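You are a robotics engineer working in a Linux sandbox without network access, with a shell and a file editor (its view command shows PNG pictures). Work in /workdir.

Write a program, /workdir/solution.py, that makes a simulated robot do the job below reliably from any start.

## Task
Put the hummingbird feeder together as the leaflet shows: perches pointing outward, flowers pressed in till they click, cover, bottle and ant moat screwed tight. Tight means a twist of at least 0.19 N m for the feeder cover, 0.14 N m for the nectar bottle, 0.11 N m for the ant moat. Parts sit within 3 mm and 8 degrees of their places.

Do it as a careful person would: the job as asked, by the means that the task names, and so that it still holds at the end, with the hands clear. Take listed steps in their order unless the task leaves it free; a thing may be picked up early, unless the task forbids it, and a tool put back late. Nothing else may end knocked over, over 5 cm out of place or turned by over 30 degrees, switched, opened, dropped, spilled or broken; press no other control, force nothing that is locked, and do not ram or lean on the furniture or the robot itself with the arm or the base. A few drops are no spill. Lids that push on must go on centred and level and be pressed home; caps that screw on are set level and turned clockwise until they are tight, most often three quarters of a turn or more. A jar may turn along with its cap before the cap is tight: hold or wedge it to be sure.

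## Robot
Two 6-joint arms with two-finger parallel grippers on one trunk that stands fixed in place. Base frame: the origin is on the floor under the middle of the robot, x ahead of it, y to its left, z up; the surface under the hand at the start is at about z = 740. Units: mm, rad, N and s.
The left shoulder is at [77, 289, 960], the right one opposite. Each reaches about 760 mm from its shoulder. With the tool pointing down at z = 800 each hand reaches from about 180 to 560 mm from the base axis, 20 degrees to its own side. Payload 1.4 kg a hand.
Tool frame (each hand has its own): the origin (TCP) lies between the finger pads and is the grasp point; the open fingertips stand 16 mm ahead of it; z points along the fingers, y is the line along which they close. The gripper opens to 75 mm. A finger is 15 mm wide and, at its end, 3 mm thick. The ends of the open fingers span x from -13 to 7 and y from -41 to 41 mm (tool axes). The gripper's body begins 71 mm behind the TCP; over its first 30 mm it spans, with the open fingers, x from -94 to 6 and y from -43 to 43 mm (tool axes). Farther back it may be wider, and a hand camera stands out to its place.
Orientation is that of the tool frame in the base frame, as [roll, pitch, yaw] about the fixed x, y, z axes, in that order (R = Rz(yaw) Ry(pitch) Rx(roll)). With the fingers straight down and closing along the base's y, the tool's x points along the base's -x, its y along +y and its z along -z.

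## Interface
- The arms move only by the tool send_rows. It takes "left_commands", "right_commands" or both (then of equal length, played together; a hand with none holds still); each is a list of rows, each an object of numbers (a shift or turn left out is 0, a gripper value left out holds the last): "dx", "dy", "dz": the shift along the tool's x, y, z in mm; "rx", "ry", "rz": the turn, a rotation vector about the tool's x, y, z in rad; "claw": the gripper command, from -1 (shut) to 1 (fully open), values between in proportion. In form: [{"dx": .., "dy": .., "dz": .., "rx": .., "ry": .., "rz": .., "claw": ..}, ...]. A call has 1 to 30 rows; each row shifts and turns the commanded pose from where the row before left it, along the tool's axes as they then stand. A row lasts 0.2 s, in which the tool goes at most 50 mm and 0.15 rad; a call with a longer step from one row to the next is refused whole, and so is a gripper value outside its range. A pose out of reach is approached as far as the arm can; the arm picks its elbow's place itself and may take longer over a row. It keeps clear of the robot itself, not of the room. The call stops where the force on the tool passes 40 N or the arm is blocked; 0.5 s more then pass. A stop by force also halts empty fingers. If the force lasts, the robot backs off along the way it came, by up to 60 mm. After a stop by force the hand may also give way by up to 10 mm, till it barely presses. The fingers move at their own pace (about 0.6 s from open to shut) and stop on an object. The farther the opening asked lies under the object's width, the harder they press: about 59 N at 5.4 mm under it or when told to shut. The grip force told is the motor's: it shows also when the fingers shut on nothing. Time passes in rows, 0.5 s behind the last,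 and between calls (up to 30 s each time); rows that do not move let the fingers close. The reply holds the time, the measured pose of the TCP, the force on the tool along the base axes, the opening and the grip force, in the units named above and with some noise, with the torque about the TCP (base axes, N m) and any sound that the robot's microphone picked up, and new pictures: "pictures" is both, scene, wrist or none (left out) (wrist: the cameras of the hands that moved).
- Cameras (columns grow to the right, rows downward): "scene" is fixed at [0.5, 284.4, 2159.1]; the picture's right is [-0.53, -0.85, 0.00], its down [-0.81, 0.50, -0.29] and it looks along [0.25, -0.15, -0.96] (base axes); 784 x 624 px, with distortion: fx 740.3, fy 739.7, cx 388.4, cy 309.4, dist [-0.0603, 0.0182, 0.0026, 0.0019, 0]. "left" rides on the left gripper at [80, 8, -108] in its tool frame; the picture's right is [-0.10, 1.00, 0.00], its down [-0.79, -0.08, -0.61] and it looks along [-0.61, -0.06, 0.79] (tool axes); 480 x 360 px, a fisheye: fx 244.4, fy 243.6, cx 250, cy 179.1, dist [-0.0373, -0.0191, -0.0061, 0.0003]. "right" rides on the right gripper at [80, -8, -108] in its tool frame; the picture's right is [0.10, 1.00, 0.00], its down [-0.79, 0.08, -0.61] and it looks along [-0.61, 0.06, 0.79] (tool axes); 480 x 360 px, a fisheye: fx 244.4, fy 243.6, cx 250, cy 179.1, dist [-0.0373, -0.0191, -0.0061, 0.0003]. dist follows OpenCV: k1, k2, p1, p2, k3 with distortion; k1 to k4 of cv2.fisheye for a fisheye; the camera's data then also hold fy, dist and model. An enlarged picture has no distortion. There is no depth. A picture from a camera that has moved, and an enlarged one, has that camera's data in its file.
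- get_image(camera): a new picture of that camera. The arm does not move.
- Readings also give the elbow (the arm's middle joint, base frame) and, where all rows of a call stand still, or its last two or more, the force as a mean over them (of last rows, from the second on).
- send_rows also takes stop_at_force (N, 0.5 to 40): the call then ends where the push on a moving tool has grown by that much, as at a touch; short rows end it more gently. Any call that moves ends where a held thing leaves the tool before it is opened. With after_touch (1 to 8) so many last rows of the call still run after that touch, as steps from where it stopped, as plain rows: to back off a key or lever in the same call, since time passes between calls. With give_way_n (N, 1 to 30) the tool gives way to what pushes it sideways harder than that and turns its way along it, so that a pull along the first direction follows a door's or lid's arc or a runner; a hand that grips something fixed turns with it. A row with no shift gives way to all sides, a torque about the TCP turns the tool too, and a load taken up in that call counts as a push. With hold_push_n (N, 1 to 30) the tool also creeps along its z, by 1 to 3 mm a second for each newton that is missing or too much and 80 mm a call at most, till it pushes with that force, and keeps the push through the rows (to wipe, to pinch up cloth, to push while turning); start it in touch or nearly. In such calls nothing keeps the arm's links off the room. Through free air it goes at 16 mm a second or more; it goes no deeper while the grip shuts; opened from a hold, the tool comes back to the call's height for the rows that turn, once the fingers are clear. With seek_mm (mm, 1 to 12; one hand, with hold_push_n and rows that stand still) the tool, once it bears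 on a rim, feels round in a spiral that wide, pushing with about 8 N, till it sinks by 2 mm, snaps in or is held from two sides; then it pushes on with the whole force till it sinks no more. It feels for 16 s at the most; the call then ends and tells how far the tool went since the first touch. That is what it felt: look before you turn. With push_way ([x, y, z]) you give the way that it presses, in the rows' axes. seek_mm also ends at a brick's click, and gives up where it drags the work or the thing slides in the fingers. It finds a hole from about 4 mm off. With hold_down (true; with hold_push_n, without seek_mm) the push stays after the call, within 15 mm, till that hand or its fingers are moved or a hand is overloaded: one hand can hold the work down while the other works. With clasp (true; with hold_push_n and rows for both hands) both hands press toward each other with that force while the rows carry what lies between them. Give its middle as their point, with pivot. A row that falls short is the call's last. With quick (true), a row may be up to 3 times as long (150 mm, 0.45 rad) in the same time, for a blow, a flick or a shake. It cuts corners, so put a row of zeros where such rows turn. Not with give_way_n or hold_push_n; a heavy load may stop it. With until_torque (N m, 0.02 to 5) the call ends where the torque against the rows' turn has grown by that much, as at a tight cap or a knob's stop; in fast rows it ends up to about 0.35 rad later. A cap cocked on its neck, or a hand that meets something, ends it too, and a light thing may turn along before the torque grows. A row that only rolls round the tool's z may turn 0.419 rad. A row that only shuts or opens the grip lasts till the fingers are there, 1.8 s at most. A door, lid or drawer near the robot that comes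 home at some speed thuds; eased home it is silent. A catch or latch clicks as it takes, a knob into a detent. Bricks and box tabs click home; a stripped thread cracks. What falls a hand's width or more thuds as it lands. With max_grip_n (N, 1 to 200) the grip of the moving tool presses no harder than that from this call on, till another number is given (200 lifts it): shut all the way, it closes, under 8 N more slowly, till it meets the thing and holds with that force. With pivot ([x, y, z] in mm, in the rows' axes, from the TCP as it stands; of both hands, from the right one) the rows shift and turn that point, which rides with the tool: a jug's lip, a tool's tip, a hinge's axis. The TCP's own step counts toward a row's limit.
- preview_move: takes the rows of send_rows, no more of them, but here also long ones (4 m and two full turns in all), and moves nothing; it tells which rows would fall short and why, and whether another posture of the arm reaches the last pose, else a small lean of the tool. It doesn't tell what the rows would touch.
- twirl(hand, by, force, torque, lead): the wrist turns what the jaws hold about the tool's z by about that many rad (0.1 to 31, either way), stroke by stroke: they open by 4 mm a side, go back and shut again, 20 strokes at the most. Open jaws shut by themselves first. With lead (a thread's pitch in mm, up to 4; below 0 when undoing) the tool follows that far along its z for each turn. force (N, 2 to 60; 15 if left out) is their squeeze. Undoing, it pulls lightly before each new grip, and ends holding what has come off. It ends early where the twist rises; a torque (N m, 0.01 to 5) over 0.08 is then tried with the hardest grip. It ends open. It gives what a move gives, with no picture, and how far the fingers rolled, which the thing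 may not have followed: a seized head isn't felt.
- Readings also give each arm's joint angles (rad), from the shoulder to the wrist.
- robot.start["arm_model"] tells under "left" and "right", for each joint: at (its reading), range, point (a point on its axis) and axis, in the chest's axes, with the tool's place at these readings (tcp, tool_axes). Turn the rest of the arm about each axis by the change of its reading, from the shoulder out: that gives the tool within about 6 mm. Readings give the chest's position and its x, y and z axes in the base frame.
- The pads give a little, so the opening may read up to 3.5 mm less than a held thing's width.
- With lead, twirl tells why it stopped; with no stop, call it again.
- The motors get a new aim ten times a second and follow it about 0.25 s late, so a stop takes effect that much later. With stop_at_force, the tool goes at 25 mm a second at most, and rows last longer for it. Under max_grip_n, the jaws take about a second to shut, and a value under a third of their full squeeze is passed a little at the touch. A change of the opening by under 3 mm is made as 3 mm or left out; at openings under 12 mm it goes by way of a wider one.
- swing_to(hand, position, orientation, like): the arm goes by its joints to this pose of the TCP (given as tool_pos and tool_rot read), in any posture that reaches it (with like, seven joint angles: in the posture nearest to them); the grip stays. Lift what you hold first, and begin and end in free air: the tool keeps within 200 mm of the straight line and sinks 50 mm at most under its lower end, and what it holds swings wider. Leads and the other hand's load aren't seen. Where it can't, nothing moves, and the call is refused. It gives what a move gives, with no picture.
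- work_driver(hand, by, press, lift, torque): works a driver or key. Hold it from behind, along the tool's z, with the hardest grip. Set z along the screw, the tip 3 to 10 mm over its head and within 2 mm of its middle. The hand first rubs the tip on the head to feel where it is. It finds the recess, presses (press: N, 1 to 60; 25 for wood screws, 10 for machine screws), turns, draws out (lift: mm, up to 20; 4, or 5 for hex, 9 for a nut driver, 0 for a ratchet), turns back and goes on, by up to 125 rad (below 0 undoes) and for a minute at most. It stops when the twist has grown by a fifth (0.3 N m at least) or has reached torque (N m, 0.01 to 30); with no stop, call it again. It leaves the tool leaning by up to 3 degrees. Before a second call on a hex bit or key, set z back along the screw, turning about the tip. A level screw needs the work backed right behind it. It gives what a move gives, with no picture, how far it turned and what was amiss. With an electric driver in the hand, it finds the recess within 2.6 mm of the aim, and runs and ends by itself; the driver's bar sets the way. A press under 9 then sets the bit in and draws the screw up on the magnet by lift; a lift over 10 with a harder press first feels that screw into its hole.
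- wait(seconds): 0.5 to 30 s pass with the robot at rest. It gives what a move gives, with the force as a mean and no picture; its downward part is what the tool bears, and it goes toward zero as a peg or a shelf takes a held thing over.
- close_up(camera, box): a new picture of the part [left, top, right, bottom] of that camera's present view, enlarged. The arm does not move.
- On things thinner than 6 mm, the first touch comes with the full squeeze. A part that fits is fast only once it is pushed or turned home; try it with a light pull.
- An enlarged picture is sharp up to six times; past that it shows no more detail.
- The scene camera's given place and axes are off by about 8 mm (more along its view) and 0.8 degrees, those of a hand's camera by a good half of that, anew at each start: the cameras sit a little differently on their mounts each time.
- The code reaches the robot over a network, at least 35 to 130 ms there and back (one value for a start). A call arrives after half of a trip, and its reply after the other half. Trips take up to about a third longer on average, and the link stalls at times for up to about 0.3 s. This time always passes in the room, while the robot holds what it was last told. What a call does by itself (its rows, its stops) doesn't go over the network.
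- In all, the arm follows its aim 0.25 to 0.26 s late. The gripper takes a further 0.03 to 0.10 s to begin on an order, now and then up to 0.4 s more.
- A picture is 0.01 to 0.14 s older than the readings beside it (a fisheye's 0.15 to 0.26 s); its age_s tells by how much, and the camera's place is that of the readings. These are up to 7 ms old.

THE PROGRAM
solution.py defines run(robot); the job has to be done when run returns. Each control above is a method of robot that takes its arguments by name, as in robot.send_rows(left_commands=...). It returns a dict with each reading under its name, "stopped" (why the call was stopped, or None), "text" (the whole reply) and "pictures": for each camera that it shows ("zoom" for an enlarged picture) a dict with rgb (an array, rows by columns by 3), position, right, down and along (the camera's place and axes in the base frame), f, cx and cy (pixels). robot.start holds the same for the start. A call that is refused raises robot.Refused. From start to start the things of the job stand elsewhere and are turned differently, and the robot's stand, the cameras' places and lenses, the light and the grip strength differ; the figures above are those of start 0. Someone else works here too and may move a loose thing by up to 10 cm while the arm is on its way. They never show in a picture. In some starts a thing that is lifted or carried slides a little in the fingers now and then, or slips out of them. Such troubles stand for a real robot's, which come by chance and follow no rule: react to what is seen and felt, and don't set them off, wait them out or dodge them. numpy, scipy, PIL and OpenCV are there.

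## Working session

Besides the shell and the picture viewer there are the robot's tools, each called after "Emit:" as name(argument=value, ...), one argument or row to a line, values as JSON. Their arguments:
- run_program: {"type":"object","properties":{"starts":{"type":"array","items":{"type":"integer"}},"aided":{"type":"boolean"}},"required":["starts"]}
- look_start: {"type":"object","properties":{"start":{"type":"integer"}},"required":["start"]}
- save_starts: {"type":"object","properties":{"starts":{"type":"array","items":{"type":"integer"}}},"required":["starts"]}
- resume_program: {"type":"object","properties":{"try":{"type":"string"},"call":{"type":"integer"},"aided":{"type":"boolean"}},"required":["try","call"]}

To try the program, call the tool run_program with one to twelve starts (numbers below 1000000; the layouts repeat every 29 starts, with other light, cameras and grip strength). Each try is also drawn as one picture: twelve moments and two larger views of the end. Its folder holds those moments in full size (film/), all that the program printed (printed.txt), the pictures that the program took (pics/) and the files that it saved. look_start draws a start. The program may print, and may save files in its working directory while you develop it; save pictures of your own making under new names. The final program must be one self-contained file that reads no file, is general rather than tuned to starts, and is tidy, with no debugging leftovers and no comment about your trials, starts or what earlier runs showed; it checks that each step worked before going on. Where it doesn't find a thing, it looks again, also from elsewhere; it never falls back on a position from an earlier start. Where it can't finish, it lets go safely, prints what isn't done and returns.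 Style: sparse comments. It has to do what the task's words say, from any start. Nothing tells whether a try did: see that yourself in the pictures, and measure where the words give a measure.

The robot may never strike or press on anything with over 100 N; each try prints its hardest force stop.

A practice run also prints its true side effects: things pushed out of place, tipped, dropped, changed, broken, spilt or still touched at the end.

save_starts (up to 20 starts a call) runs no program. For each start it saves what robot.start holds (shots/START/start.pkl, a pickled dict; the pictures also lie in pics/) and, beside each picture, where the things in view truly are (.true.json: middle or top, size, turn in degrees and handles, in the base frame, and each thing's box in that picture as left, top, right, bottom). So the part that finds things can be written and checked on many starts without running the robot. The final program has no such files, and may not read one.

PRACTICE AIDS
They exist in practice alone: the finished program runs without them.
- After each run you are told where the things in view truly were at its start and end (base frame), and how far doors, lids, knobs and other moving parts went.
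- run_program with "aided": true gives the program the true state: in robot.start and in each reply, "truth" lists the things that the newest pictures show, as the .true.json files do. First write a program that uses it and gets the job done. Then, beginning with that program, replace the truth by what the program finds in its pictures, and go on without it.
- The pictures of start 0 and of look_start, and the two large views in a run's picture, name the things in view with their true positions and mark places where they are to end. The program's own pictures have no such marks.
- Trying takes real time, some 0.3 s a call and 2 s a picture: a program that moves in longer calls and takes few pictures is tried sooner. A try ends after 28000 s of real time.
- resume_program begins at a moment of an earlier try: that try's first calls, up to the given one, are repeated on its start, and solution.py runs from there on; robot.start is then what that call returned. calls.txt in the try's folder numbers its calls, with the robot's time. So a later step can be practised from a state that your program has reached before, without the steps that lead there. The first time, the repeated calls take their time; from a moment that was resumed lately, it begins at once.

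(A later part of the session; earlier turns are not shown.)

```bash
cd /workdir/dev; cat src/g_plan.py src/h_job.py
```

```text
# ---------------------------------------------------------------- planning

class Grip:
    """A way to hold a shape: tool poses in its frame, one for each turn of it that makes no difference."""

    def __init__(self, poses, width, opening, cost, kind):
        self.poses, self.width, self.opening, self.cost, self.kind = poses, width, opening, cost, kind


def grip_margin(shape, hold, width):
    """By how much the hand may be off before its pads miss the gripped faces or land on wider parts."""
    points = moved(inverse(hold), shape.surface)
    depth, wider = pad_depth(points), abs(points[:, 1]) > width / 2 + 1.3
    if min(piece.distance(points, 5) for piece in gripper(width + 2.5).pieces) < 0.3:
        return -np.inf
    near = ~wider & (depth > -3)
    bites = [depth[near & (out > out[near].max() - 0.4)].max() for out in (points[:, 1], -points[:, 1])]
    return min(min(bites) - 1, -depth[wider & (abs(points[:, 1]) < width / 2 + 10)].max(initial=-9))


def make_grips(shape, spins, *families):
    """Families give kind, frames whose y is the closing line, width, opening, pitches, depths and cost.

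    Of the depths, the surest is kept, and the shallowest that will do: it leaves most room at the fingertips.
    """
    grips = []
    for kind, bases, width, opening, pitches, depths, cost in families:
        for base, pitch in itertools.product(bases, pitches):
            options = []
            for rank, depth in enumerate(depths):
                holds = [base @ turn(Y, 180 - pitch) @ shift(x=aside, z=-depth) for aside in (1.5, -0.5, 3.5)]
                risks = [1.6 * max(2.4 - grip_margin(shape, hold, width), 0) ** 2 + 0.1 * i for i, hold in enumerate(holds)]
                if min(risks) < 5:
                    options.append(Grip(spins @ holds[np.argmin(risks)], width, opening, cost + 0.12 * rank + min(risks), kind))
            grips += dict.fromkeys(sorted(options, key=lambda grip: grip.cost)[:1] + options[-1:])
    return grips


def all_grips():
    round_spins, both = turn(Z, np.arange(0, 360, 20)), turn(Z, np.array([0, 180]))
    circle = range(-180, 180, 10)
    return {
        BASIN: make_grips(BASIN, BASIN.symmetries,
                          ('main', shift(77, 0, 9) @ both, 19.5, 40, range(-30, 51, 10), (10, 13), 0)),
        COVER: make_grips(COVER, round_spins, ('main', [shift(z=22)], 36, 56, range(-30, 51, 10), (9, 12), 0)),
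        PERCH: make_grips(PERCH, np.eye(4)[None],
                          ('main', shift(2.5, 0, 7) @ both, 15.3, 31, circle, (11, 13.5), 0),
                          ('rod', [shift(23, 0, 7.75) @ turn(X, roll) @ end for roll in range(0, 360, 15) for end in both],
                           5.3, 19, (-15, 0, 20, 40), (11,), 1.5),
                          ('ends', shift(2.5, 0, 7.75) @ both @ turn(Z, 90), 18.4, 34, (-70, -55, -40, -28, 28, 40, 55, 70), (20.8,), 3.0),
                          ('peg', shift(0, 0, 0.8) @ turn(X, np.array([-90, 90])), 25, 40, circle, (11,), 2.0)),
        FLOWER: make_grips(FLOWER, round_spins,
                           ('main', [shift(z=8.3)], 13.6, 29, circle, np.arange(10, 17.0), 0),
                           ('petals', [shift(z=1.2)], 26.5, 42, circle, (8, 10, 12), 1.2)),
        BOTTLE: make_grips(BOTTLE, round_spins,
                           ('main', [shift(z=95)], 55.4, 75, range(-150, 151, 10), (3,), 0),
                           ('main', [shift(z=72), shift(z=120)], 55.4, 75, range(-150, 151, 10), (3,), 0.4),
                           ('neck', [shift(z=11)], 26, 46, range(-150, 151, 10), (8,), 3.0)),
        MOAT: make_grips(MOAT, round_spins, ('main', [shift(z=24.5)], 44.2, 64, circle, (6, 10), 0)),
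    }


# Poses in which a part may be set down between two grips, with their cost.
RESTS = {BASIN: [(way, 0) for way in turns([0], 0, (0, 24, 48))], COVER: [(np.eye(4), 0)],
         PERCH: [(way, 0) for way in turns([PERCH_REST], 30)],
         FLOWER: [(np.eye(4), 0.3)] + [(way, 0) for way in turns([46, 124], 30)]
         + [(way, 1.0) for way in turns([60, 110], 30)],
         BOTTLE: [(way, 0) for way in turns([90], 20)],
         MOAT: [(np.eye(4), 0)] + [(way, 0) for way in turns([90], 30)] + [(way, 1.0) for way in turns([12], 30)]}
HANDLES = {PERCH: (2.5, 0, 7), FLOWER: (0, 0, 5.5), MOAT: (0, 0, 23)}
REGRIP = 5.0
FEEDER_RADIUS = 122.0


class Planner:
    def __init__(self, room):
        self.room, self.grips, self.reserved = room, all_grips(), None
        self.tried, self.shunned = None, []

    def shun(self):
        """Steers later plans away from the tool pose that was tried last."""
        self.shunned += [self.tried] * bool(self.tried)
        self.tried = None

    def failed(self, arm, poses):
        """How often an arm had a setback at poses much like these."""
        return sum(((poses[..., :3, :3] * tool[:3, :3]).sum((-1, -2)) > 2.8) & (norm(poses[..., :3, 3] - tool[:3, 3]) < 25)
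                   for other, tool in self.shunned if other is arm)

    def free_places(self, *without):
        """Grid points over the part of the table that things have stood on, with the free radius at each."""
        axes, low, high = self.room.ground()
        grid = np.stack(np.meshgrid(*(np.arange(a, b, 10) for a, b in zip(low, high))), -1).reshape(-1, 2)
        inside = np.minimum(grid - low, high - grid).min(1)
        points = np.vstack([moved(thing.pose(), thing.shape.surface) for thing in self.room.known(*without)])
        return grid @ axes, cKDTree(points[:, :2]).query(grid @ axes)[0], inside

    def spots(self, thing):
        places, free, inside = self.free_places(thing)
        size = norm(thing.shape.corners[:, :2] if thing.shape in FLAT else thing.shape.corners - thing.shape.centre).max()
        if self.reserved is not None:
            free = np.minimum(free, norm(places - self.reserved) - FEEDER_RADIUS)
        usable = (free > size + 12) & (inside > min(size, 45))
        reach = [norm(places - arm.shoulder[:2, 3]) for arm in self.room.arms]
        base = 3 * np.clip(size + 55 - free, 0, None) + 0.1 * norm(places - thing.middle()[:2]) + np.where(usable, 0, np.inf)
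        wishes = [np.maximum(*reach), norm(places - thing.middle()[:2])]
        wishes += [abs(radius - best) for radius in reach for best in (400, 470)]
        chosen = []
        for wish in wishes:
            cost = base + wish + sum(500 * (norm(places - spot) < 45) for spot in chosen)
            if np.isfinite(cost.min()):
                chosen.append(places[cost.argmin()])
        return chosen

    def rests(self, thing):
        return [(thing.shape.resting(way, spot), cost) for spot in self.spots(thing) for way, cost in RESTS[thing.shape]]

    def strain(self, arm, poses, opening, floor=TABLE):
        """How awkward tool poses are for an arm's joints, and a guess at their crowding from the surface below."""
        spare = arm.solve(poses)[1]
        lowest = (poses[..., 2, :3] @ gripper(opening).hull.T).min(-1) + poses[..., 2, 3] - floor
        lean = 180 - tilt(poses)
        cost = 9 / np.maximum(spare, 3) + (lean / 50) ** 2 + 2.5 * self.failed(arm, poses)
        return np.where((spare > 3) & (lowest > 1.5), cost, np.inf), 4 / np.clip(lowest, 1.5, 3.2)

    @staticmethod
    def slant(poses):
        """The cost of fitting a small part with a leaning hand, which skids, or with a flat view, which misleads."""
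        view = np.degrees(np.arcsin(-poses[..., 2, :3] @ (-0.6, 0, 0.8)))
        return (np.clip(168 - tilt(poses), 0, None) / 10) ** 2 + (np.clip(48 - view, 0, None) / 11) ** 2

    def crowding(self, arm, tool, opening, obstacles):
        """The cost of what stands near a grip and its approach."""
        if min(arm.solve(shift(z=25) @ tool)[1], arm.solve(tool @ shift(z=-45))[1]) < 1.5:
            return np.inf
        spare = np.inf
        for back in (0, 20, 45):
            spare = min(spare, self.room.clearance(arm, tool @ shift(z=-back), opening, obstacles))
            if spare < 1.0:
                return np.inf
        return 4.0 / spare

    def pinches(self, arm, thing):
        """Grips that take a part as it lies, however it may turn as the fingers close. They only serve to set it down."""
        handle, usual = moved(thing.pose(), HANDLES[thing.shape]), self.grips[thing.shape][0].poses
        heading = np.degrees(np.arctan2(*(handle - arm.shoulder[:3, 3])[1::-1]))
        choices = itertools.product((-40, 0, 40), (0, 15, 26, 34, 41, 47, 53), range(-112, 113, 16), (10, 14))
        tools = np.array([pointing_down(handle, heading + yaw, lean, roll) @ shift(x=1.5, z=-depth)
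                          for yaw, lean, roll, depth in choices])
        for hold in inverse(thing.pose()) @ tools[self.strain(arm, tools, 0)[0] < np.inf]:
            points = moved(inverse(hold), thing.shape.surface)
            points = points[pad_depth(points) > -1.5]
            first, second = (points[side > side.max() - 1].mean(0) for side in (points[:, 1], -points[:, 1]))
            width = np.ptp(points[:, 1])
            skew = norm((first - second)[::2]) / width
            if skew < 0.6 and pad_depth(np.array([first, second])).min() > 1.5:
                poses = usual @ inverse(usual[0]) @ hold @ shift(y=(first + second)[1] / 2)
                yield arm, Grip(poses, width, width + 14, 4 + 8 * skew + width / 6, 'rough')

    def drag(self, thing, way):
        """The best arm, grip and tool pose to shift a thing over the table."""
        options = []
        for arm, grip in itertools.product(self.room.arms, self.grips[thing.shape]):
            tools = thing.pose() @ grip.poses
            costs = self.strain(arm, np.array([tools, way @ tools]), grip.opening)[0].sum(0) + grip.cost
            options += [(cost, arm, grip, tool) for cost, tool in zip(costs, tools) if cost < np.inf]
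        obstacles = {arm: self.room.obstacles(arm, thing, parked=True) for arm in self.room.arms}
        for _, arm, grip, tool in sorted(options, key=lambda option: option[0]):
            if self.crowding(arm, tool, grip.opening, obstacles[arm]) < 2:
                return arm, grip, tool
        raise Setback(f'no way was found to shift the {thing.shape.name}')

    def plan(self, thing, goals):
        moves = self.cheapest(thing, goals)[1]
        if not moves:
            raise Setback(f'no way was found to take the {thing.shape.name} to its place')
        return moves

    def cheapest(self, thing, goals):
        """The cost and the chain of moves (arm, grip, tool pose to take it, tool pose to leave it, whether at a goal)."""
        holds = [(arm, grip) for arm in self.room.arms for grip in self.grips[thing.shape]]
        best = self.chain(thing, holds, [], goals)
        if best[0] > 2 * REGRIP + 2:
            best = min(best, self.chain(thing, holds, self.rests(thing), goals), key=lambda result: result[0])
        if best[0] > 2 * REGRIP + 12 and thing.shape in HANDLES and not thing.parent:
            holds += [hold for arm in self.room.arms for hold in self.pinches(arm, thing)]
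            best = min(best, self.chain(thing, holds, self.rests(thing), goals), key=lambda result: result[0])
        return best

    def chain(self, thing, holds, rests, goals):
        holder = self.room.holder(thing)
        if holder:
            used = holder.hold
            poses = used.poses @ inverse(used.poses[0]) @ inverse(thing.local)
            holds = holds + [(holder, Grip(poses, used.width, used.opening, used.cost, used.kind))]
        places = np.array([thing.pose()] + [pose for pose, _ in rests] + [pose for pose, _ in goals])
        tolls = np.array([0] + [cost for _, cost in rests + goals])
        first_goal = len(places) - len(goals)
        seats = (places[:, 2, :3] @ thing.shape.hull.T).min(1) + places[:, 2, 3] > TABLE + 2
        seats[:first_goal] = False
        floors = np.where(seats, np.minimum(places[:, 2, 3] - 1, TABLE + 35), TABLE)[:, None]
        costs, guesses = np.stack([self.strain(arm, places[:, None] @ grip.poses, grip.opening, floors) for arm, grip in holds], 2)
        costs += guesses + [[grip.cost / 2] for _, grip in holds]
        if thing.shape in (PERCH, FLOWER):
            costs[seats] += np.stack([self.slant(places[seats, None] @ grip.poses) for _, grip in holds], 1)
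        costs[first_goal:, [grip.kind == 'rough' for _, grip in holds]] = np.inf
        if holder:
            costs[0] = np.inf
            costs[0, -1] = 0
        obstacles = {arm: self.room.obstacles(arm, thing, parked=True) for arm in self.room.arms}
        checked, best = set(), costs.min(2)
        for _ in range(1500 if goals else 0):
            steps = self.shortest(best, tolls, first_goal, bool(holder))
            if steps is None:
                break
            total, steps = steps
            visits = [(place, hold, costs[place, hold].argmin()) for start, hold, end in steps for place in (start, end)]
            fresh = [visit for visit in visits[bool(holder):] if visit not in checked]
            if not fresh:
                tools = [places[place] @ holds[hold][1].poses[spin] for place, hold, spin in visits]
                return total, [(*holds[hold], tools[2 * i], tools[2 * i + 1], end >= first_goal)
                               for i, (_, hold, end) in enumerate(steps)]
            for place, hold, spin in fresh:
                arm, grip = holds[hold]
                checked.add((place, hold, spin))
                crowding = self.crowding(arm, places[place] @ grip.poses[spin], grip.opening, obstacles[arm])
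                costs[place, hold, spin] += crowding - guesses[place, hold, spin]
                best[place, hold] = costs[place, hold].min()
        return np.inf, None

    @staticmethod
    def shortest(costs, tolls, first_goal, held):
        """Cheapest run of (place, hold, place) from place 0 to a goal."""
        reached, layers, result = np.r_[0, np.full(len(costs) - 1, np.inf)], [], None
        for depth in range(4 if first_goal > 1 else 1):
            taking = reached[:first_goal, None] + costs[:first_goal]
            if held and depth:
                taking[:, -1] = np.inf
            leaving = taking.min(0) + costs
            reached = leaving.min(1) + tolls + REGRIP
            reached[0] = np.inf
            layers.append((taking.argmin(0), leaving.argmin(1)))
            end = first_goal + reached[first_goal:].argmin()
            if reached[end] < (result[0] if result else np.inf):
                result = reached[end], []
                for starts, holds in layers[::-1]:
                    result[1].insert(0, (starts[holds[end]], holds[end], end))
                    end = starts[holds[end]]
        return result
# ---------------------------------------------------------------- handling

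SQUEEZE = {BASIN: [200], COVER: [200], PERCH: [200], FLOWER: [6, 200], BOTTLE: [30], MOAT: [30]}
TILES = np.array([(x, y, TABLE) for x in (310, 470, 630) for y in range(-550, 551, 220)], float)


class Handler:
    """Finds things, picks them up and puts them down."""

    def __init__(self, robot):
        self.robot, self.room = robot, Room(robot)
        self.planner, self.strayed = Planner(self.room), []

    def missing(self):
        return [thing for thing in self.room.things if not thing.known]

    def reachable(self, place):
        return self.room.reach_of(place) / 790

    def park(self, *arms):
        for arm in arms:
            if gap(arm.pose(), self.room.home(arm))[0] > 20:
                self.room.travel(arm, self.room.home(arm))

    def view(self, arm, place, distances, rate):
        """Takes the camera to the free viewpoint whose joint angles rate lowest."""
        room = self.room
        poses = room.viewpoints(arm, place, distances, TABLE + (110 if room.bottle.known else 210))
        obstacles, load = room.obstacles(arm), arm.load and (arm.load.shape, arm.load.local)
        for pose in poses[np.argsort(rate(arm.solve(poses)[0]) + 1000 * self.planner.failed(arm, poses))] if len(poses) else ():
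            if room.clearance(arm, pose, arm.opening, obstacles, load, 50) > 40:
                self.planner.tried = arm, pose
                room.travel(arm, pose)
                return True

    def survey(self):
        room = self.room
        blind = [arm for arm in room.arms if not room.find_fingers(arm)]
        self.park(*room.arms)
        room.scan(self.missing(), self.reachable)
        for arm in room.arms:
            self.calibrate(arm, arm in blind)
            self.park(arm)
        self.search(self.missing())
        room.footprints = [thing.corners() for thing in room.known()]

    def calibrate(self, arm, blind):
        """Looks at the large things from postures that differ most, which shows the arm's errors."""
        room, postures = self.room, [arm.solve(arm.pose())[0]]
        blind = blind and not room.find_fingers(arm)
        marks = sorted((thing for thing in room.known() if thing.shape in FLAT[:3]),
                       key=lambda thing: norm(thing.middle() - arm.shoulder[:3, 3]))
        for mark in [*marks[:2], room.basin, *marks[:2]]:
            if mark.known and self.view(arm, mark.middle(), (240, 310, 380),
                                        lambda angles: -np.min([norm(angles - posture) for posture in postures], 0)):
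                postures.append(arm.solve(arm.pose())[0])
                blind = blind and not room.find_fingers(arm)
                if room.look(arm, mark) is False:
                    self.lose(mark)
                if self.missing():
                    room.discover(room.snap(arm.camera), self.missing(), self.reachable, 1)

    def lose(self, thing):
        if self.room.holder(thing):
            self.room.holder(thing).load = None
        thing.hang(None, thing.pose(), np.eye(6))
        thing.known = thing.fitted = False
        self.strayed.append(thing)

    def search(self, things):
        """Looks for lost things with the hands' cameras where they are, from above, and then from place to place."""
        room = self.room

        def lost():
            return [thing for thing in things if not thing.known]

        for arm in room.arms:
            if lost() and gap(arm.pose(), room.home(arm))[0] > 20:
                room.discover(room.snap(arm.camera), lost(), self.reachable)
        if lost():
            self.park(*room.arms)
            room.scan(self.missing(), self.reachable)
        last = lost()[0].middle() if lost() else np.zeros(3)
        places = [last] * bool(last[2] > 500) + sorted(TILES, key=lambda place: norm(place - last))
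        for place in places:
            arm = room.arms[int(place[1] < 0)]
            if not lost():
                return
            self.park(room.other(arm))
            if self.view(arm, place, (260, 330), lambda angles: norm(angles[:, 3:])):
                room.discover(room.snap(arm.camera), self.missing(), self.reachable)
                room.discover(room.snap(room.scene), lost(), self.reachable)

    def sight(self, arm, thing, *focus):
        seen = self.room.look(arm, thing, *focus)
        if seen is False and (thing is not arm.load or not arm.holds()):
            self.lose(thing)
            raise Setback(f'the {thing.shape.name} is not where it was')
        return seen

    def close_on(self, arm, thing, grip):
        arm.hold = grip
        for force in SQUEEZE[thing.shape]:
            arm.grip(0, force)
            print('   gripped', self.robot.n, thing.shape.name, arm.opening, grip.width, round(grip.cost, 1), arm.reply[arm.side + '_wrist_force'])  # DEV
            if grip.kind == 'rough':
                grip.width = max(arm.opening, 8)
            if not arm.holds():
                raise Setback(f'the grip on the {thing.shape.name} failed')

    def grasp(self, arm, thing, grip, tool):
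        """Closes a hand on a thing, unless it turns out to lie otherwise than was planned for."""
        room, planned, root = self.room, thing.pose(), self.room.root(thing)
        hold = inverse(planned) @ tool

        def aim():
            self.sight(arm, root)
            pose = thing.shape.nearest(thing.pose(), planned) @ hold
            floor = max(TABLE, thing.corners()[:, 2].min())
            return shift(z=max(0, floor + 1 - moved(pose, gripper(grip.opening).hull)[:, 2].min())) @ pose

        def as_planned():
            distance, angle = gap(planned, thing.shape.nearest(thing.pose(), planned))
            return distance < 12 and angle < 14

        self.park(room.other(arm))
        self.planner.tried = arm, tool
        room.travel(arm, tool @ shift(z=-50), grip.opening)
        for back in (22, 0):
            goal = aim()
            if not as_planned():
                return False
            arm.approach(goal @ shift(z=-back), goal @ shift(z=-back - 12), 0.9, 1 if back else 4,
                         aim if thing.shape is FLOWER and not back else None)
        if not as_planned():
            return False
        print('   aimed', self.robot.n, untwist(inverse(arm.pose()) @ thing.shape.nearest(thing.pose(), planned) @ hold))  # DEV
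        self.close_on(arm, thing, grip)
        aside = untwist(inverse(arm.pose()) @ thing.shape.nearest(thing.pose(), planned) @ hold)[1]
        root.local = shift(*(-aside * arm.pose()[:3, 1])) @ root.local
        return True

    def way_out(self, thing):
        """Shifts that lift a thing; if it lies under another, they draw it out first."""
        room = self.room
        points = np.vstack([moved(other.pose(), other.shape.surface) for other in room.known(thing)])
        points = points[points[:, 2] > thing.corners()[:, 2].min() + 2]

        def spare(way):
            near = moved(inverse(way @ thing.pose()), points)
            return min(piece.distance(near, 3) for piece in thing.shape.pieces)

        least = min(spare(np.eye(4)), 2) - 1
        for reach, heading in [(0, 0), *itertools.product((15, 30, 45), range(0, 360, 30))]:
            x, y, _ = moved(turn(Z, heading), (reach, 0, 0))
            ways = [shift(x / 2, y / 2, 3), *(shift(x, y, z) for z in (3, 10, 17, 25))]
            if all(spare(way) > least for way in ways):
                return ways if reach else [shift(z=12), shift(z=25)]
        return [shift(z=12), shift(z=25)]

    def pick(self, arm, thing, grip, tool):
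        if self.grasp(arm, thing, grip, tool):
            thing.hang(arm.hand, thing.pose(), variance(1.5, 1.5, 1.5, 4, 4, 4))
            arm.load = thing
            ways = self.way_out(thing)
            print('   way out', ways[-1][:3, 3]) if len(ways) > 2 else 0  # DEV
            arm.go(np.repeat(ways @ arm.pose(), 1 + (len(ways) > 2), 0))
            self.sight(arm, thing)

    def release(self, arm, parent=None, slack=1.0):
        thing = arm.load
        arm.grip(arm.hold.opening)
        thing.hang(parent, thing.pose(), variance(*[slack] * 3, *[2 * slack] * 3))
        arm.load = None

    def set_down(self, arm, tool):
        room, thing = self.room, arm.load
        self.planner.tried = arm, tool
        room.travel(arm, shift(z=20) @ tool)
        held = thing.local
        self.sight(arm, thing)
        if gap(held, thing.local)[1] > 14:
            return
        tool = shift(z=TABLE - moved(tool @ thing.local, thing.shape.corners)[:, 2].min()) @ tool
        arm.approach(shift(z=4) @ tool, shift(z=16) @ tool, 1.5, 2)
        arm.line(shift(z=-1.5) @ tool, 3.0)
        self.release(arm, slack=3.0)
        if thing.shape in FLAT:
            room.lay(thing, thing.pose(), 4, 4)
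        arm.line(arm.pose() @ shift(z=-45))
        self.sight(arm, thing)

    def fetch(self, thing, goals):
        """Gets a thing into a hand that can take it to one of the goals: that arm, and its tool's pose there."""
        for _ in range(12):
            moves = self.planner.plan(thing, goals)
            arm, grip, take, leave, there = moves[0]
            print(' plan', self.robot.n, thing.shape.name, [(m[0].side, m[1].kind, round(180 - tilt(m[2])), round(180 - tilt(m[3])), m[3][:3, 3].round()) for m in moves])  # DEV
            if arm.load is not thing:
                self.pick(arm, thing, grip, take)
            elif not there:
                self.set_down(arm, leave)
            else:
                return arm, leave
        raise Setback(f'the {thing.shape.name} could not be taken the right way round')

    def carry(self, thing, goals):
        for _ in range(3):
            self.set_down(*self.fetch(thing, goals))
            if not self.room.holder(thing):
                return
        raise Setback(f'the {thing.shape.name} keeps turning in the hand')

    def empty_hands(self, keep=None):
        for arm in self.room.arms:
            if arm.load not in (None, keep):
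                self.carry(arm.load, self.planner.rests(arm.load))

    def back_off(self):
        """After a setback: notes what has slipped out, lets go of what is not carried and draws the hands back."""
        self.planner.shun()
        for arm in self.room.arms:
            if arm.load and not arm.holds():
                self.lose(arm.load)
            if not arm.load and arm.hold and arm.opening < arm.hold.opening - 5:
                arm.grip(arm.hold.opening)
            if gap(arm.pose(), self.room.home(arm))[0] > 20:
                ways = [shift(z=30) @ arm.pose()] * bool(arm.load) + [arm.pose() @ shift(z=-back) for back in (40, 20)]
                arm.line(next((way for way in ways if arm.solve(way)[1] > 0), arm.pose()))

    def attempt(self, step, *arguments, tries=8):
        for _ in range(tries):
            try:
                return step(*arguments)
            except (Setback, self.robot.Refused, np.linalg.LinAlgError) as error:
                trouble = error
                print('Setback:', trouble)
                print('SETBACK', self.robot.n, trouble)  # DEV
                self.back_off()
        raise Unfinished(trouble)

    def give_up(self):
        """Puts down what the hands hold and draws them back."""
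            self.attempt(self.empty_hands, tries=3)
        for arm in self.room.arms:
                if arm.load:
                    arm.line(shift(z=TABLE - arm.load.corners()[:, 2].min()) @ arm.pose(), 5.0, stop_at_force=10)
                    self.release(arm)
                self.back_off()
                self.attempt(self.park, arm, tries=3)
```

```bash
cd /workdir/dev; cat src/i_feeder.py; cat exp.py ck.py build.py cur.py sm.py
```

```text
# ---------------------------------------------------------------- assembly

# Heights of a part on the one that takes it: at the first touch, at rest, and home.
HEIGHTS = {COVER: (27.4, 24.8, 20.65), PERCH: (LUG_TOP + PEG, LUG_TOP, LUG_TOP), FLOWER: (COVER_FACE + STEM, COVER_FACE, COVER_FACE),
           BOTTLE: (SOCKET_TOP, 20.7, 12.3), MOAT: (173.4, 166.8, 162.6)}
PLACES = {PERCH: [turn(Z, angle) @ shift(LUG_RADIUS) for angle in FIFTHS],
          FLOWER: [turn(Z, angle) @ shift(PORT_RADIUS) for angle in FIFTHS]}
SEARCH = [np.eye(4)] * 3 + [shift(*moved(turn(Z, 137 * i), (radius, 0, 0))) for i, radius in enumerate(np.linspace(0.9, 1.7, 5))]
# The push while screwing. The feeder turns on the table at about 0.025 N m for each newton, well over tight.
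PUSH = {COVER: 20, BOTTLE: 15, MOAT: 12}
TURN_GRIP = {COVER: (33, 36, 54), BOTTLE: (123, 55.4, 75), MOAT: (30.5, 44.2, 64)}


class Builder(Handler):
    def parent(self, thing):
        room = self.room
        return {COVER: room.basin, PERCH: room.basin, FLOWER: room.cover, BOTTLE: room.cover, MOAT: room.bottle}[thing.shape]

    def need(self, *things):
        strayed, self.strayed = self.strayed, []
        self.search([*things, *strayed])
        for thing in things:
            if not thing.known:
                raise Unfinished(f'a {thing.shape.name} was not found')

    def loose(self):
        room = self.room
        return [thing for thing in room.known(room.basin, room.board, room.block) if thing.parent is None]

    def site(self):
        """Where to build: one hand must get straight above the tall feeder, and the other must reach its side."""
        room = self.room
        places, free, inside = self.planner.free_places(*room.known(room.board, room.block))
        here = room.basin.pose()[:2, 3]
        stay = norm(places - here).argmin()
        places[stay] = here
        cost = 0.08 * np.clip(FEEDER_RADIUS + 8 - free, 0, None) + 0.1 * np.clip(65 - inside, 0, None) + 1.5
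        cost[(free < 98) | (inside < 28)] += 100
        cost[stay] -= 3.0 if room.cover.parent else 1.5
        for thing in self.loose():
            apart = cKDTree(moved(thing.pose(), thing.shape.surface)[:, :2]).query(places)[0]
            cost += (apart < FEEDER_RADIUS) * (3.0 if thing is room.bottle else 1.0)
        totals = []
        for arm in room.arms:
            offsets = places - arm.shoulder[:2, 3]
            tools = turn(Z, np.degrees(np.arctan2(offsets[:, 1], offsets[:, 0])) + [[0], [50]]) @ turn(Y, 174)
            tools[..., :2, 3], tools[..., 2, 3] = places, [[TABLE + 40], [TABLE + 235]]
            spare = arm.solve(tools)[1].min(0)
            across = norm(places - room.other(arm).shoulder[:2, 3])
            totals.append(cost + 15 / np.maximum(spare, 0.5) + 0.025 * np.clip(across - 450, 0, None) + 100 * (across > 660))
        return places[np.min(totals, 0).argmin()]

    def settle(self):
        """Sees that the basin stands on a good site with room around it."""
        room, basin, planner = self.room, self.room.basin, self.planner
        self.need(basin)
        if planner.reserved is None or norm(basin.pose()[:2, 3] - planner.reserved) > 25:
            planner.reserved = self.site()
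            print('site', planner.reserved, basin.pose()[:2, 3])  # DEV
        place = planner.reserved
        for thing in self.loose():
            if norm(moved(thing.pose(), thing.shape.surface)[:, :2] - place).min() < FEEDER_RADIUS - 8:
                self.empty_hands()
                self.carry(thing, planner.rests(thing))
        if norm(basin.pose()[:2, 3] - place) > 25 or basin.parent:
            self.empty_hands(basin)
            if room.parts(basin):
                self.slide(place)
            else:
                self.carry(basin, [(shift(*place, TABLE) @ turn(Z, yaw), 0) for yaw in range(0, 72, 12)])

    def slide(self, place):
        """Moves the half-built feeder over the table."""
        room, basin = self.room, self.room.basin
        handle = room.bottle if room.bottle.parent is room.cover else room.cover
        arm, grip, tool = self.planner.drag(handle, shift(*(place - basin.pose()[:2, 3])))
        if self.grasp(arm, handle, grip, tool):
            start, goal = arm.pose(), shift(*(place - basin.pose()[:2, 3])) @ arm.pose()
            arm.line(goal, 5.0)
            arm.approach(goal, goal, 3.0, 1)
            arm.grip(grip.opening)
            room.lay(basin, shift(*(arm.pose() - start)[:2, 3]) @ basin.pose(), 4, 8)
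            arm.line(arm.pose() @ shift(z=-45))
            self.refind(arm)

    def refind(self, arm):
        """Finds the feeder anew, however it has turned."""
        room, basin = self.room, self.room.basin
        match = room.recognise(room.zoom(arm.camera, basin.corners(), 22), basin, basin.middle())
        print('   refind', self.robot.n, np.round(room.last, 2))  # DEV
        if not match:
            self.lose(basin)
            raise Setback('the feeder is not where it was')
        room.adopt(arm.camera, basin, match)

    def over(self, thing, seat):
        return inverse(self.parent(thing).pose() @ seat) @ thing.pose()

    def height(self, arm, seat):
        """Of the held part over its seat, allowing for how the arm bends."""
        return self.over(arm.load, seat)[2, 3] + 0.1 * max(arm.lift() - 2, 0)

    def see_seat(self, arm, seat):
        room, thing = self.room, arm.load
        if thing is room.moat:
            return self.sight(arm, room.bottle)
        return self.sight(arm, room.basin, (self.parent(thing).pose() @ seat)[None, :3, 3], 80 if thing is room.cover else 55)

    def line_up(self, arm, seat, height):
        """Brings the held part to a height over its seat, looking after each move."""
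        thing, sightings = arm.load, []

        def aim():
            sightings.append(self.see_seat(arm, seat))
            print('      over', self.robot.n, untwist(inverse(shift(z=height)) @ self.over(thing, seat)))  # DEV
            return self.parent(thing).pose() @ seat @ shift(z=height) @ inverse(thing.local)

        self.sight(arm, thing)
        goal = aim()
        if gap(goal, arm.pose())[0] > 40:
            raise Setback('the feeder was moved')
        arm.approach(goal, shift(z=11) @ goal, 0.5, 6, aim)
        if not any(sightings):
            self.lose(self.room.basin)
            raise Setback('the feeder does not show')

    def misjudged(self, arm, seat, touch):
        """A part that has missed its hole stands at a known height, which tells the camera's error of distance."""
        arm.push(3, 4)
        self.sight(arm, arm.load)
        self.see_seat(arm, seat)
        place = self.over(arm.load, seat)[:3, 3]
        ray = unit(place - (inverse(self.parent(arm.load).pose() @ seat) @ arm.camera.pose())[:3, 3])
        print('   misjudged', self.robot.n, place - (0, 0, touch), ray)  # DEV
        return ray * np.clip((place[2] - touch) / min(ray[2], -0.5), -4, 4)

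    def vacant(self, shape):
        taken = [part.local[:2, 3] for part in self.room.parts(self.room.basin) if part.shape is shape]
        return [place for place in PLACES.get(shape, [np.eye(4)]) if all(norm(place[:2, 3] - at) > 10 for at in taken)]

    def seats(self, thing):
        return [(self.parent(thing).pose() @ place @ shift(z=HEIGHTS[thing.shape][1]), 0) for place in self.vacant(thing.shape)]

    def set_in(self, thing):
        """Takes a part to a free place on the feeder and lowers it till it rests there."""
        touch, rest, _ = HEIGHTS[thing.shape]
        arm, tool = self.fetch(thing, self.seats(thing))
        seat = inverse(self.parent(thing).pose()) @ tool @ thing.local @ shift(z=-rest)
        self.planner.tried = arm, tool
        self.park(self.room.other(arm))
        self.room.travel(arm, shift(z=touch - rest + 18) @ tool)
        errors = []
        for aside in SEARCH:
            aimed = seat @ shift(*np.mean(errors[-3:] or [(0, 0, 0)], 0)) @ aside
            self.line_up(arm, aimed, touch + 4)
            arm.sounds = ''
            for goal, limit in ((touch - 5.5, max(touch - 2.6, rest + 1.3)), (rest - 1.5, max((touch + rest) / 2, rest + 1.3))):
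                arm.go(arm.straight(shift(z=min(0, goal - self.height(arm, aimed))) @ arm.pose(), 2.0))
                print('   down', self.robot.n, self.height(arm, aimed).round(1), round(limit, 1), arm.reply[arm.side + '_wrist_force'], arm.sounds)  # DEV
                if self.height(arm, aimed) > limit and not arm.sounds:
                    break
            else:
                return arm, aimed
            if abs(self.height(arm, aimed) - touch) < 3.5:
                errors.append(self.misjudged(arm, seat, touch))
            arm.go(arm.straight(shift(z=touch + 12 - self.height(arm, aimed)) @ arm.pose()))
        raise Setback(f'the {thing.shape.name} did not go in')

    def let_go(self, arm, height):
        """Leaves the held part on the seat that it is nearest to."""
        thing = arm.load
        arm.push(1)
        self.release(arm)
        parent, pose = self.parent(thing), self.over(thing, np.eye(4))
        seat = min(PLACES.get(thing.shape, [np.eye(4)]), key=lambda place: gap(place, pose)[0])
        rotation = seat if thing.shape is PERCH else levelled(pose)
        thing.hang(parent, parent.pose() @ frame(rotation[:3, :3], seat[:3, 3]) @ shift(z=height), variance(0.5, 0.5, 1, 1, 1, 3))

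    def insert(self, thing):
        """Puts in a perch, or a flower, which has to click."""
        arm, seat = self.set_in(thing)
        home = HEIGHTS[thing.shape][2]
        for force in (12, 20, 30, 30) if thing.shape is FLOWER else (8,):
            if not arm.sounds:
                arm.push(force)
        height = self.height(arm, seat)
        print('   pushed', self.robot.n, (height - home).round(1), arm.sounds)  # DEV
        if height > home + (2 if thing.shape is FLOWER else 5) and not arm.sounds:
            raise Setback(f'the {thing.shape.name} did not go home')
        self.let_go(arm, home)
        arm.line(arm.pose() @ shift(z=-40))
        if not self.check(arm, thing):
            raise Setback(f'the {thing.shape.name} does not sit right')

    def check(self, arm, thing):
        """Counts a perch or flower as fitted if it is seen to sit where it belongs."""
        self.sight(arm, self.room.basin)
        seen, parent = self.sight(arm, thing), self.parent(thing)
        homes = [place @ shift(z=HEIGHTS[thing.shape][2]) for place in PLACES[thing.shape]]
        pose = self.over(thing, np.eye(4))
        home = min(homes, key=lambda home: gap(home, pose)[0])
        distance, angle = gap(home, pose)[0], gap(home, pose)[1] if thing.shape is PERCH else tilt(pose)
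        print('   check', thing.shape.name, seen, untwist(inverse(home) @ pose))  # DEV
        if distance > 2.8 or angle > 8 or not seen:
            thing.hang(None, thing.pose(), variance(2, 2, 2, 4, 4, 4))
            return False
        thing.hang(parent, thing.pose(), variance(0.5, 0.5, 1, 1, 1, 3))
        thing.fitted = True
        return True

    def inspect(self, thing):
        """Looks at a perch or flower that seems to be in its place, though it was not seen to go there."""
        place = thing.middle()
        self.empty_hands()
        arm = min(self.room.arms, key=lambda arm: norm(arm.shoulder[:3, 3] - place))
        self.park(self.room.other(arm))
        self.view(arm, place, (190, 240, 300), lambda angles: norm(angles[:, 3:]))
        return self.check(arm, thing)

    def arc(self, arm, thing, lean):
        """The longest run of free tool poses, clockwise round a part, relative to its foot."""
        height, _, opening = TURN_GRIP[thing.shape]
        ring = turn(Z, -np.arange(0, 360, 7.5)) @ shift(z=height) @ turn(Y, 180 - lean) @ shift(x=1.5)
        tools, obstacles = shift(*thing.pose()[:3, 3]) @ ring, self.room.obstacles(arm, thing, parked=True)
        spare = np.minimum(arm.solve(tools)[1], arm.solve(shift(z=13) @ tools)[1])
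        free = [room > 3 and self.room.clearance(arm, tool, opening, obstacles) > 2 for room, tool in zip(spare, tools)]
        runs = [list(run) for good, run in itertools.groupby(range(2 * len(ring)), lambda i: free[i % len(ring)]) if good]
        return ring[np.array(max(runs, key=len, default=[]), int)[:30] % len(ring)]

    def circling(self, thing, ring):
        """The poses of a ring where the part now stands."""
        height = np.array([0, 0, TURN_GRIP[thing.shape][0]])
        return shift(*(moved(thing.pose(), height) - height)) @ ring

    def hover(self, thing):
        """Brings the hand that can turn a part farthest over it: that arm and its ring."""
        arcs = []
        for lean in (0, 12, 24):
            if all(len(ring) < 22 for _, ring in arcs):
                arcs += [(arm, self.arc(arm, thing, lean)) for arm in self.room.arms]
        arm, ring = max(arcs, key=lambda pair: len(pair[1]))
        if len(ring) < 9:
            self.planner.reserved = None
            self.settle()
            raise Setback(f'no hand could turn the {thing.shape.name}')
        self.empty_hands()
        self.park(self.room.other(arm))
        start = self.circling(thing, ring)[0]
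        self.room.travel(arm, self.room.raised(arm, start, 34), TURN_GRIP[thing.shape][2])
        self.sight(arm, self.room.basin)
        goal = self.room.raised(arm, self.circling(thing, ring)[0], 17)
        if gap(goal, start)[0] > 45:
            raise Setback('the feeder was moved')
        arm.approach(goal, shift(z=10) @ goal, tries=1)
        return arm, ring

    def stroke(self, arm, thing, ring, angle, push, **limit):
        """Turns a part clockwise while pressing on it: whether the torque ended that, and how far the hand went."""
        room, grip = self.room, Grip(None, *TURN_GRIP[thing.shape][1:], 0, 'main')

        def progress():
            return int(np.argmin([gap(arm.pose(), tool)[1] for tool in ring]))

        if progress():
            arm.go(shift(z=5) @ self.circling(thing, ring)[progress()::-1])
        self.sight(arm, room.basin)
        if thing is not room.cover:
            room.look(arm, thing)
        path = self.circling(thing, ring)[:int(round(angle / 7.5)) + 1]
        if gap(path[0], arm.pose())[0] > 30:
            raise Setback('the feeder was moved')
        arm.approach(path[0], shift(z=12) @ path[0], 1.0, 3)
        self.close_on(arm, thing, grip)
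        held = inverse(arm.pose()) @ thing.pose()
        arm.push(push, 4)
        stopped = arm.follow(arm.pose() @ inverse(path[0]) @ path[1:], rest=0, hold_push_n=push, push_way=arm.down(), **limit)
        torque = arm.reply[arm.side + '_moment'][2]  # DEV
        arm.push(1, 4)
        pose = arm.pose() @ held
        arm.grip(grip.opening)
        if thing.fitted:
            room.basin.local = room.basin.local @ turn(Z, -7.5 * progress())
        self.refind(arm)
        if not thing.fitted:
            pose, parent = inverse(thing.parent.pose()) @ pose, thing.parent
            height = max(pose[2, 3], HEIGHTS[thing.shape][2])
            thing.hang(parent, parent.pose() @ frame(levelled(pose)[:3, :3], (0, 0, height)), variance(0.4, 0.4, 1.5, 0.5, 0.5, 5))
        print('   stroke', self.robot.n, progress() * 7.5, bool(stopped), 'Mz', torque, 'height', thing.local[2, 3].round(1), room.basin.pose()[:2, 3], arm.sounds)  # DEV
        return bool(stopped), 7.5 * progress()

    def screw(self, thing):
        """Turns a part till the whole feeder, pressed on to the table, turns along."""
        room, push = self.room, PUSH[thing.shape]
        arm, ring = self.hover(thing)
        testing = False
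        for _ in range(24):
            before = room.basin.pose()
            if testing:
                stopped, _ = self.stroke(arm, thing, ring, 30, push)
            else:
                stopped, _ = self.stroke(arm, thing, ring, 360, push, until_torque=push / 70)
            slip = (10 - untwist(inverse(before) @ room.basin.pose())[5]) % 72 - 10
            print('   slip', slip.round(1))  # DEV
            if testing and slip > 9:
                break
            testing = stopped or slip > 8
        else:
            raise Setback(f'the {thing.shape.name} does not get tight')
        if thing is room.cover:
            room.turned(room.zoom(arm.camera, thing.corners(), 8), thing)
        else:
            room.look(arm, thing)
        print('   tight', self.robot.n, untwist(thing.local))  # DEV
        thing.fitted = True

    def present(self, thing):
        """Turns the feeder if that brings a vacant place for a part into much easier reach."""
        room, basin = self.room, self.room.basin
        stand, costs = basin.local, {}
        for angle in (0, 35, 70, 110, 150, 190, 240, 290, 330):
            toll = 4.5 * bool(angle) + angle / 150
            if min(costs.values(), default=np.inf) > toll + 2 * REGRIP:
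                basin.local = stand @ turn(Z, -angle)
                costs[angle] = toll + self.planner.cheapest(thing, self.seats(thing))[0]
        basin.local, angle = stand, min(costs, key=costs.get)
        print('   present', angle, np.round(list(costs.values()), 1))  # DEV
        if angle:
            arm, ring = self.hover(room.cover)
            for _ in range(4):
                if angle > 12:
                    angle -= self.stroke(arm, room.cover, ring, angle, 4)[1]

    def fit(self):
        """Fits the next part, going on from wherever an earlier attempt ended."""
        room, waiting = self.room, self.unfitted()
        thing = min((part for part in waiting if part.shape is waiting[0].shape),
                    key=lambda part: (not part.parent, part.failures + 1.5 * (not part.known), norm(part.middle() - room.basin.middle())))
        thing.failures += 1
        self.need(room.basin, thing)
        placed = thing.parent is self.parent(thing)
        if thing.shape in PLACES:
            placed = placed or any(gap(seat, thing.pose())[0] < 8 for seat, _ in self.seats(thing))
            if not room.holder(thing) and placed and self.inspect(thing):
                return
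        if thing.parent is not self.parent(thing):
            self.settle()
            self.empty_hands(thing)
            if thing.shape in PLACES:
                if not room.holder(thing):
                    self.present(thing)
                return self.insert(thing)
            arm, seat = self.set_in(thing)
            arm.push(8)
            self.let_go(arm, self.height(arm, seat))
            arm.line(arm.pose() @ shift(z=-12 if tilt(arm.pose()) > 165 else -45))
        self.screw(thing)

    def review(self):
        """Looks the feeder over from both sides; a part that is missing from it counts as not fitted."""
        room, basin = self.room, self.room.basin
        self.need(basin)
        verdicts = {part: [] for part in room.parts(basin)}
        for arm in room.arms:
            if self.view(arm, basin.middle() + (0, 0, 70), (300, 370), lambda angles: norm(angles[:, 3:])):
                self.refind(arm)
                picture = room.zoom(arm.camera, np.vstack([part.corners() for part in verdicts]), 5)
                for part in verdicts:
                    verdicts[part].append(room.track(picture, part) or room.look(arm, part))
                self.park(arm)
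        print('   review', [(part.shape.name, seen, untwist(part.local)[2:5].round(1)) for part, seen in verdicts.items()])  # DEV
        for part, seen in verdicts.items():
            if part.shape not in PUSH and False in seen and True not in seen:
                self.lose(part)

    def unfitted(self):
        return [thing for shape in HEIGHTS for thing in self.room.things if thing.shape is shape and not thing.fitted]

    def build(self):
        self.attempt(self.survey)
        ck.save(self)  # DEV
        self.assemble()

    def assemble(self):
        for _ in range(3):
            while self.unfitted():
                self.attempt(self.fit)
                ck.save(self)  # DEV
            self.attempt(self.review)
            if not self.unfitted():
                return self.attempt(self.park, *self.room.arms)
        raise Unfinished('parts keep coming off')


def run(robot):
    builder = Builder(robot)
    try:
        builder.build()
        print('The feeder is put together.')
    except Exception as error:
        if not isinstance(error, Unfinished): raise  # DEV
        builder.give_up()
        print(f'Not finished: {error}. Not fitted:', ', '.join(thing.shape.name for thing in builder.unfitted()) or 'nothing')
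from dv import *
from rec import *
import time, ck, contextlib, traceback, importlib
def show(room):
    for t in room.things: print(t.shape.name,t.known,t.middle().round(1),tilt(t.pose()).round(1),'foot',round(t.corners()[:,2].min(),1))
    for arm in room.arms: print(arm.joints.errors, untwist(arm.flange.local), untwist(inverse(arm.shoulder)@arm.base.local))
def run(robot):
    robot=Rec(robot); t0=time.process_time(); msg=''
    import cur
    with open('log.txt','w',buffering=1) as f, contextlib.redirect_stdout(f):
        try: msg=cur.main(robot)
        except Exception: msg=traceback.format_exc()[-900:]; print(msg)
    print('cpu',round(time.process_time()-t0),'calls',robot.n,msg)
def extra(r):
    return ' | '.join(l for l in r['text'].split('\n') if not l.startswith(('time_s','left_','right_','chest','left joints','right joints')))
def say(job,arm,tag=''):
    r=arm.reply; s=arm.side
    print(tag,job.robot.n,'t',r['time_s'],'tcp',arm.pose()[:3,3].round(2),'roll',round(arm.joints.read[5]),'F',r[s+'_wrist_force'],'M',r[s+'_moment'],'w',arm.opening,r['stopped'] or '',extra(r))
def yaw(p): return round(np.degrees(np.arctan2(p[1,0],p[0,0])),1)
def start(robot,run,n):
    import glob
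    job=ck.restore(robot,folder(run)+f'/ck_{n}.pkl'); job.__class__=Builder; return job,job.room
def spin(arm,axis,angle,step=7.5,rest=0,**o):
    n=int(np.ceil(abs(angle)/step)); t=arm.pose()
    return arm.follow([axis@turn(Z,-a)@inverse(axis)@t for a in np.linspace(0,angle,n+1)[1:]],rest=rest,**o)
def tq(arm):
    r=arm.reply; s=arm.side
    return 'roll %d Mz %.2f F %s z %.1f %s%s'%(arm.joints.read[5],r[s+'_moment'][2],r[s+'_wrist_force'],arm.pose()[2,3],r['stopped'] or '',extra(r))
def see(job,arm,things=None):
    room=job.room; basin,cover=room.basin,room.cover
    basin.hang(None,basin.pose(),variance(3,3,.2,.05,.05,10)); cover.hang(None,cover.pose(),variance(3,3,2,1,1,20))
    for t in (cover,basin):
        pic=room.zoom(arm.camera,t.corners(),10); best=None
        for a in range(-36,36,9):
            m=Match(t.shape,pic,inverse(arm.camera.pose())@t.pose()@turn(Z,a),variance(3,3,2,1,1,6),room.around(arm.camera,t),14)
            if best is None or m.merit>best.merit: best=m
        t.local=t.local@turn(Z,untwist(inverse(t.pose())@arm.camera.pose()@best.pose)[5]); room.accept(arm.camera,t,best)
    print('  see',job.robot.n,'basin',basin.pose()[:3,3].round(1),round(yaw(basin.pose())%72,1),'rel',untwist(inverse(basin.pose())@cover.pose()).round(1)[:5],round((yaw(cover.pose())-yaw(basin.pose()))%72,1))
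_track=Room.track; _adopt=Room.adopt; _snap=Room.snap; _look=Room.look
def snap(self,*a,**k):
    p=_snap(self,*a,**k); Room.pic=p; return p
def look(self,arm,thing,*a,**k):
    r=_look(self,arm,thing,*a,**k); p=Room.pic; im=None
    try:
        for t in [thing]+([self.cover] if thing is self.basin and self.cover.fitted else []):
            im=draw(t.shape,p,inverse(p.camera.pose())@t.pose(),self.around(p.camera,t),im)
        cv2.imwrite(f'ov_{self.robot.n}.jpg',im[...,::-1])
    except Exception as e: print('overlay',e)
    return r
Room.snap=snap; Room.look=look
import pickle
def save(job,name=None):
    import lib
    class P(pickle.Pickler):
        def persistent_id(s,o):
            if o is job.robot: return 'robot'
            if o is job.planner.grips: return 'grips'
            if isinstance(o,lib.Shape): return o.name.upper()
    n=job.robot.n
    P(open(f'ck_{n}.pkl','wb')).dump(job); print('CHECKPOINT',n,name)
def restore(robot,path):
    import lib
    class U(pickle.Unpickler):
        def persistent_load(s,k): return robot if k=='robot' else None if k=='planner' else lib.all_grips() if k=='grips' else getattr(lib,k)
    job=U(open(path,'rb')).load()
    if job.planner is None:
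        job.planner=lib.Planner(job.room)
        for t in job.room.things: t.failures=0
        for arm in job.room.arms: arm.sounds=''
    if robot is not None: robot.n=int(path.split('_')[-1][:-4]); open('offset','w').write(str(robot.n))
    return job
import glob,sys
src='\n\n'.join(open(f).read() for f in sorted(glob.glob('/workdir/dev/src/*.py')))
open('/workdir/dev/lib.py','w').write(src)
final=''.join(l for l in src.splitlines(True) if not l.rstrip().endswith('# DEV'))
open('/workdir/dev/final.py','w').write(final)
if 'final' in sys.argv: open('/workdir/solution.py','w').write(final)
if 'stub' in sys.argv: open('/workdir/solution.py','w').write(open('/workdir/dev/stub.py').read())
from exp import *
import lib
def main(robot):
    L=load(folder('043_start5')+'/rec.pkl'); way=L[229][1]['push_way']; del L
    def tell(tag):
        T=robot.get_image(camera='right')['truth']
        print(tag,[(t['name'][-5:],t['centre'],t['yaw'],t['tilt']) for t in T if t['name'] in('feeder cover','perch') and abs(t['centre'][0]-330)<40 and t['centre'][1]<-100])
    tell('before')
    for mm in (7,10,12):
        r=robot.send_rows(right_commands=[{}]*3,hold_push_n=6,seek_mm=mm,push_way=way)
        print(mm,r['time_s'],r['right_tool_pos'],r['right_wrist_force'],extra(r)); tell('after')
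        if r['right_tool_pos'][2]<784: break
import sys,glob,re
runs=sorted(glob.glob('/workdir/runs/*'))
sel=runs[-int(sys.argv[1]):] if len(sys.argv[1])<3 else [r for r in runs if any(r.split('/')[-1].startswith(a) for a in sys.argv[1:])]
for d in sel:
    L=open(d+'/log.txt').read().split('\n'); out=[]
    for l in L:
        w=l.split()
        if not w: continue
        if w[0]=='SETBACK': out.append('\n  !'+' '.join(w[1:]).replace('the ','')[:110]+';')
        elif w[0]=='plan': out.append(f"{w[2][0]}{l.count('main')+l.count('rod')+l.count('petals')+l.count('neck')}")
        elif w[0]=='CHECKPOINT': out.append(f'[{w[1]}]')
        elif w[0]=='stroke': out.append('s' if w[3]=='False' else 'S')
        elif w[0]=='tight': out.append('T'+re.findall(r'-?\d+\.?\d*',l)[3])
        elif w[0]=='down': out.append('v')
        elif w[0]=='pushed': out.append('*' if 'heard' in l else '.')
        elif w[0] in('Not','The') or 'Error' in l: out.append('\n  '+l[:200])
    print(d.split('/')[-1],' '.join(out).replace('v v','vv').replace('s s','ss').replace('s s','ss'))
```

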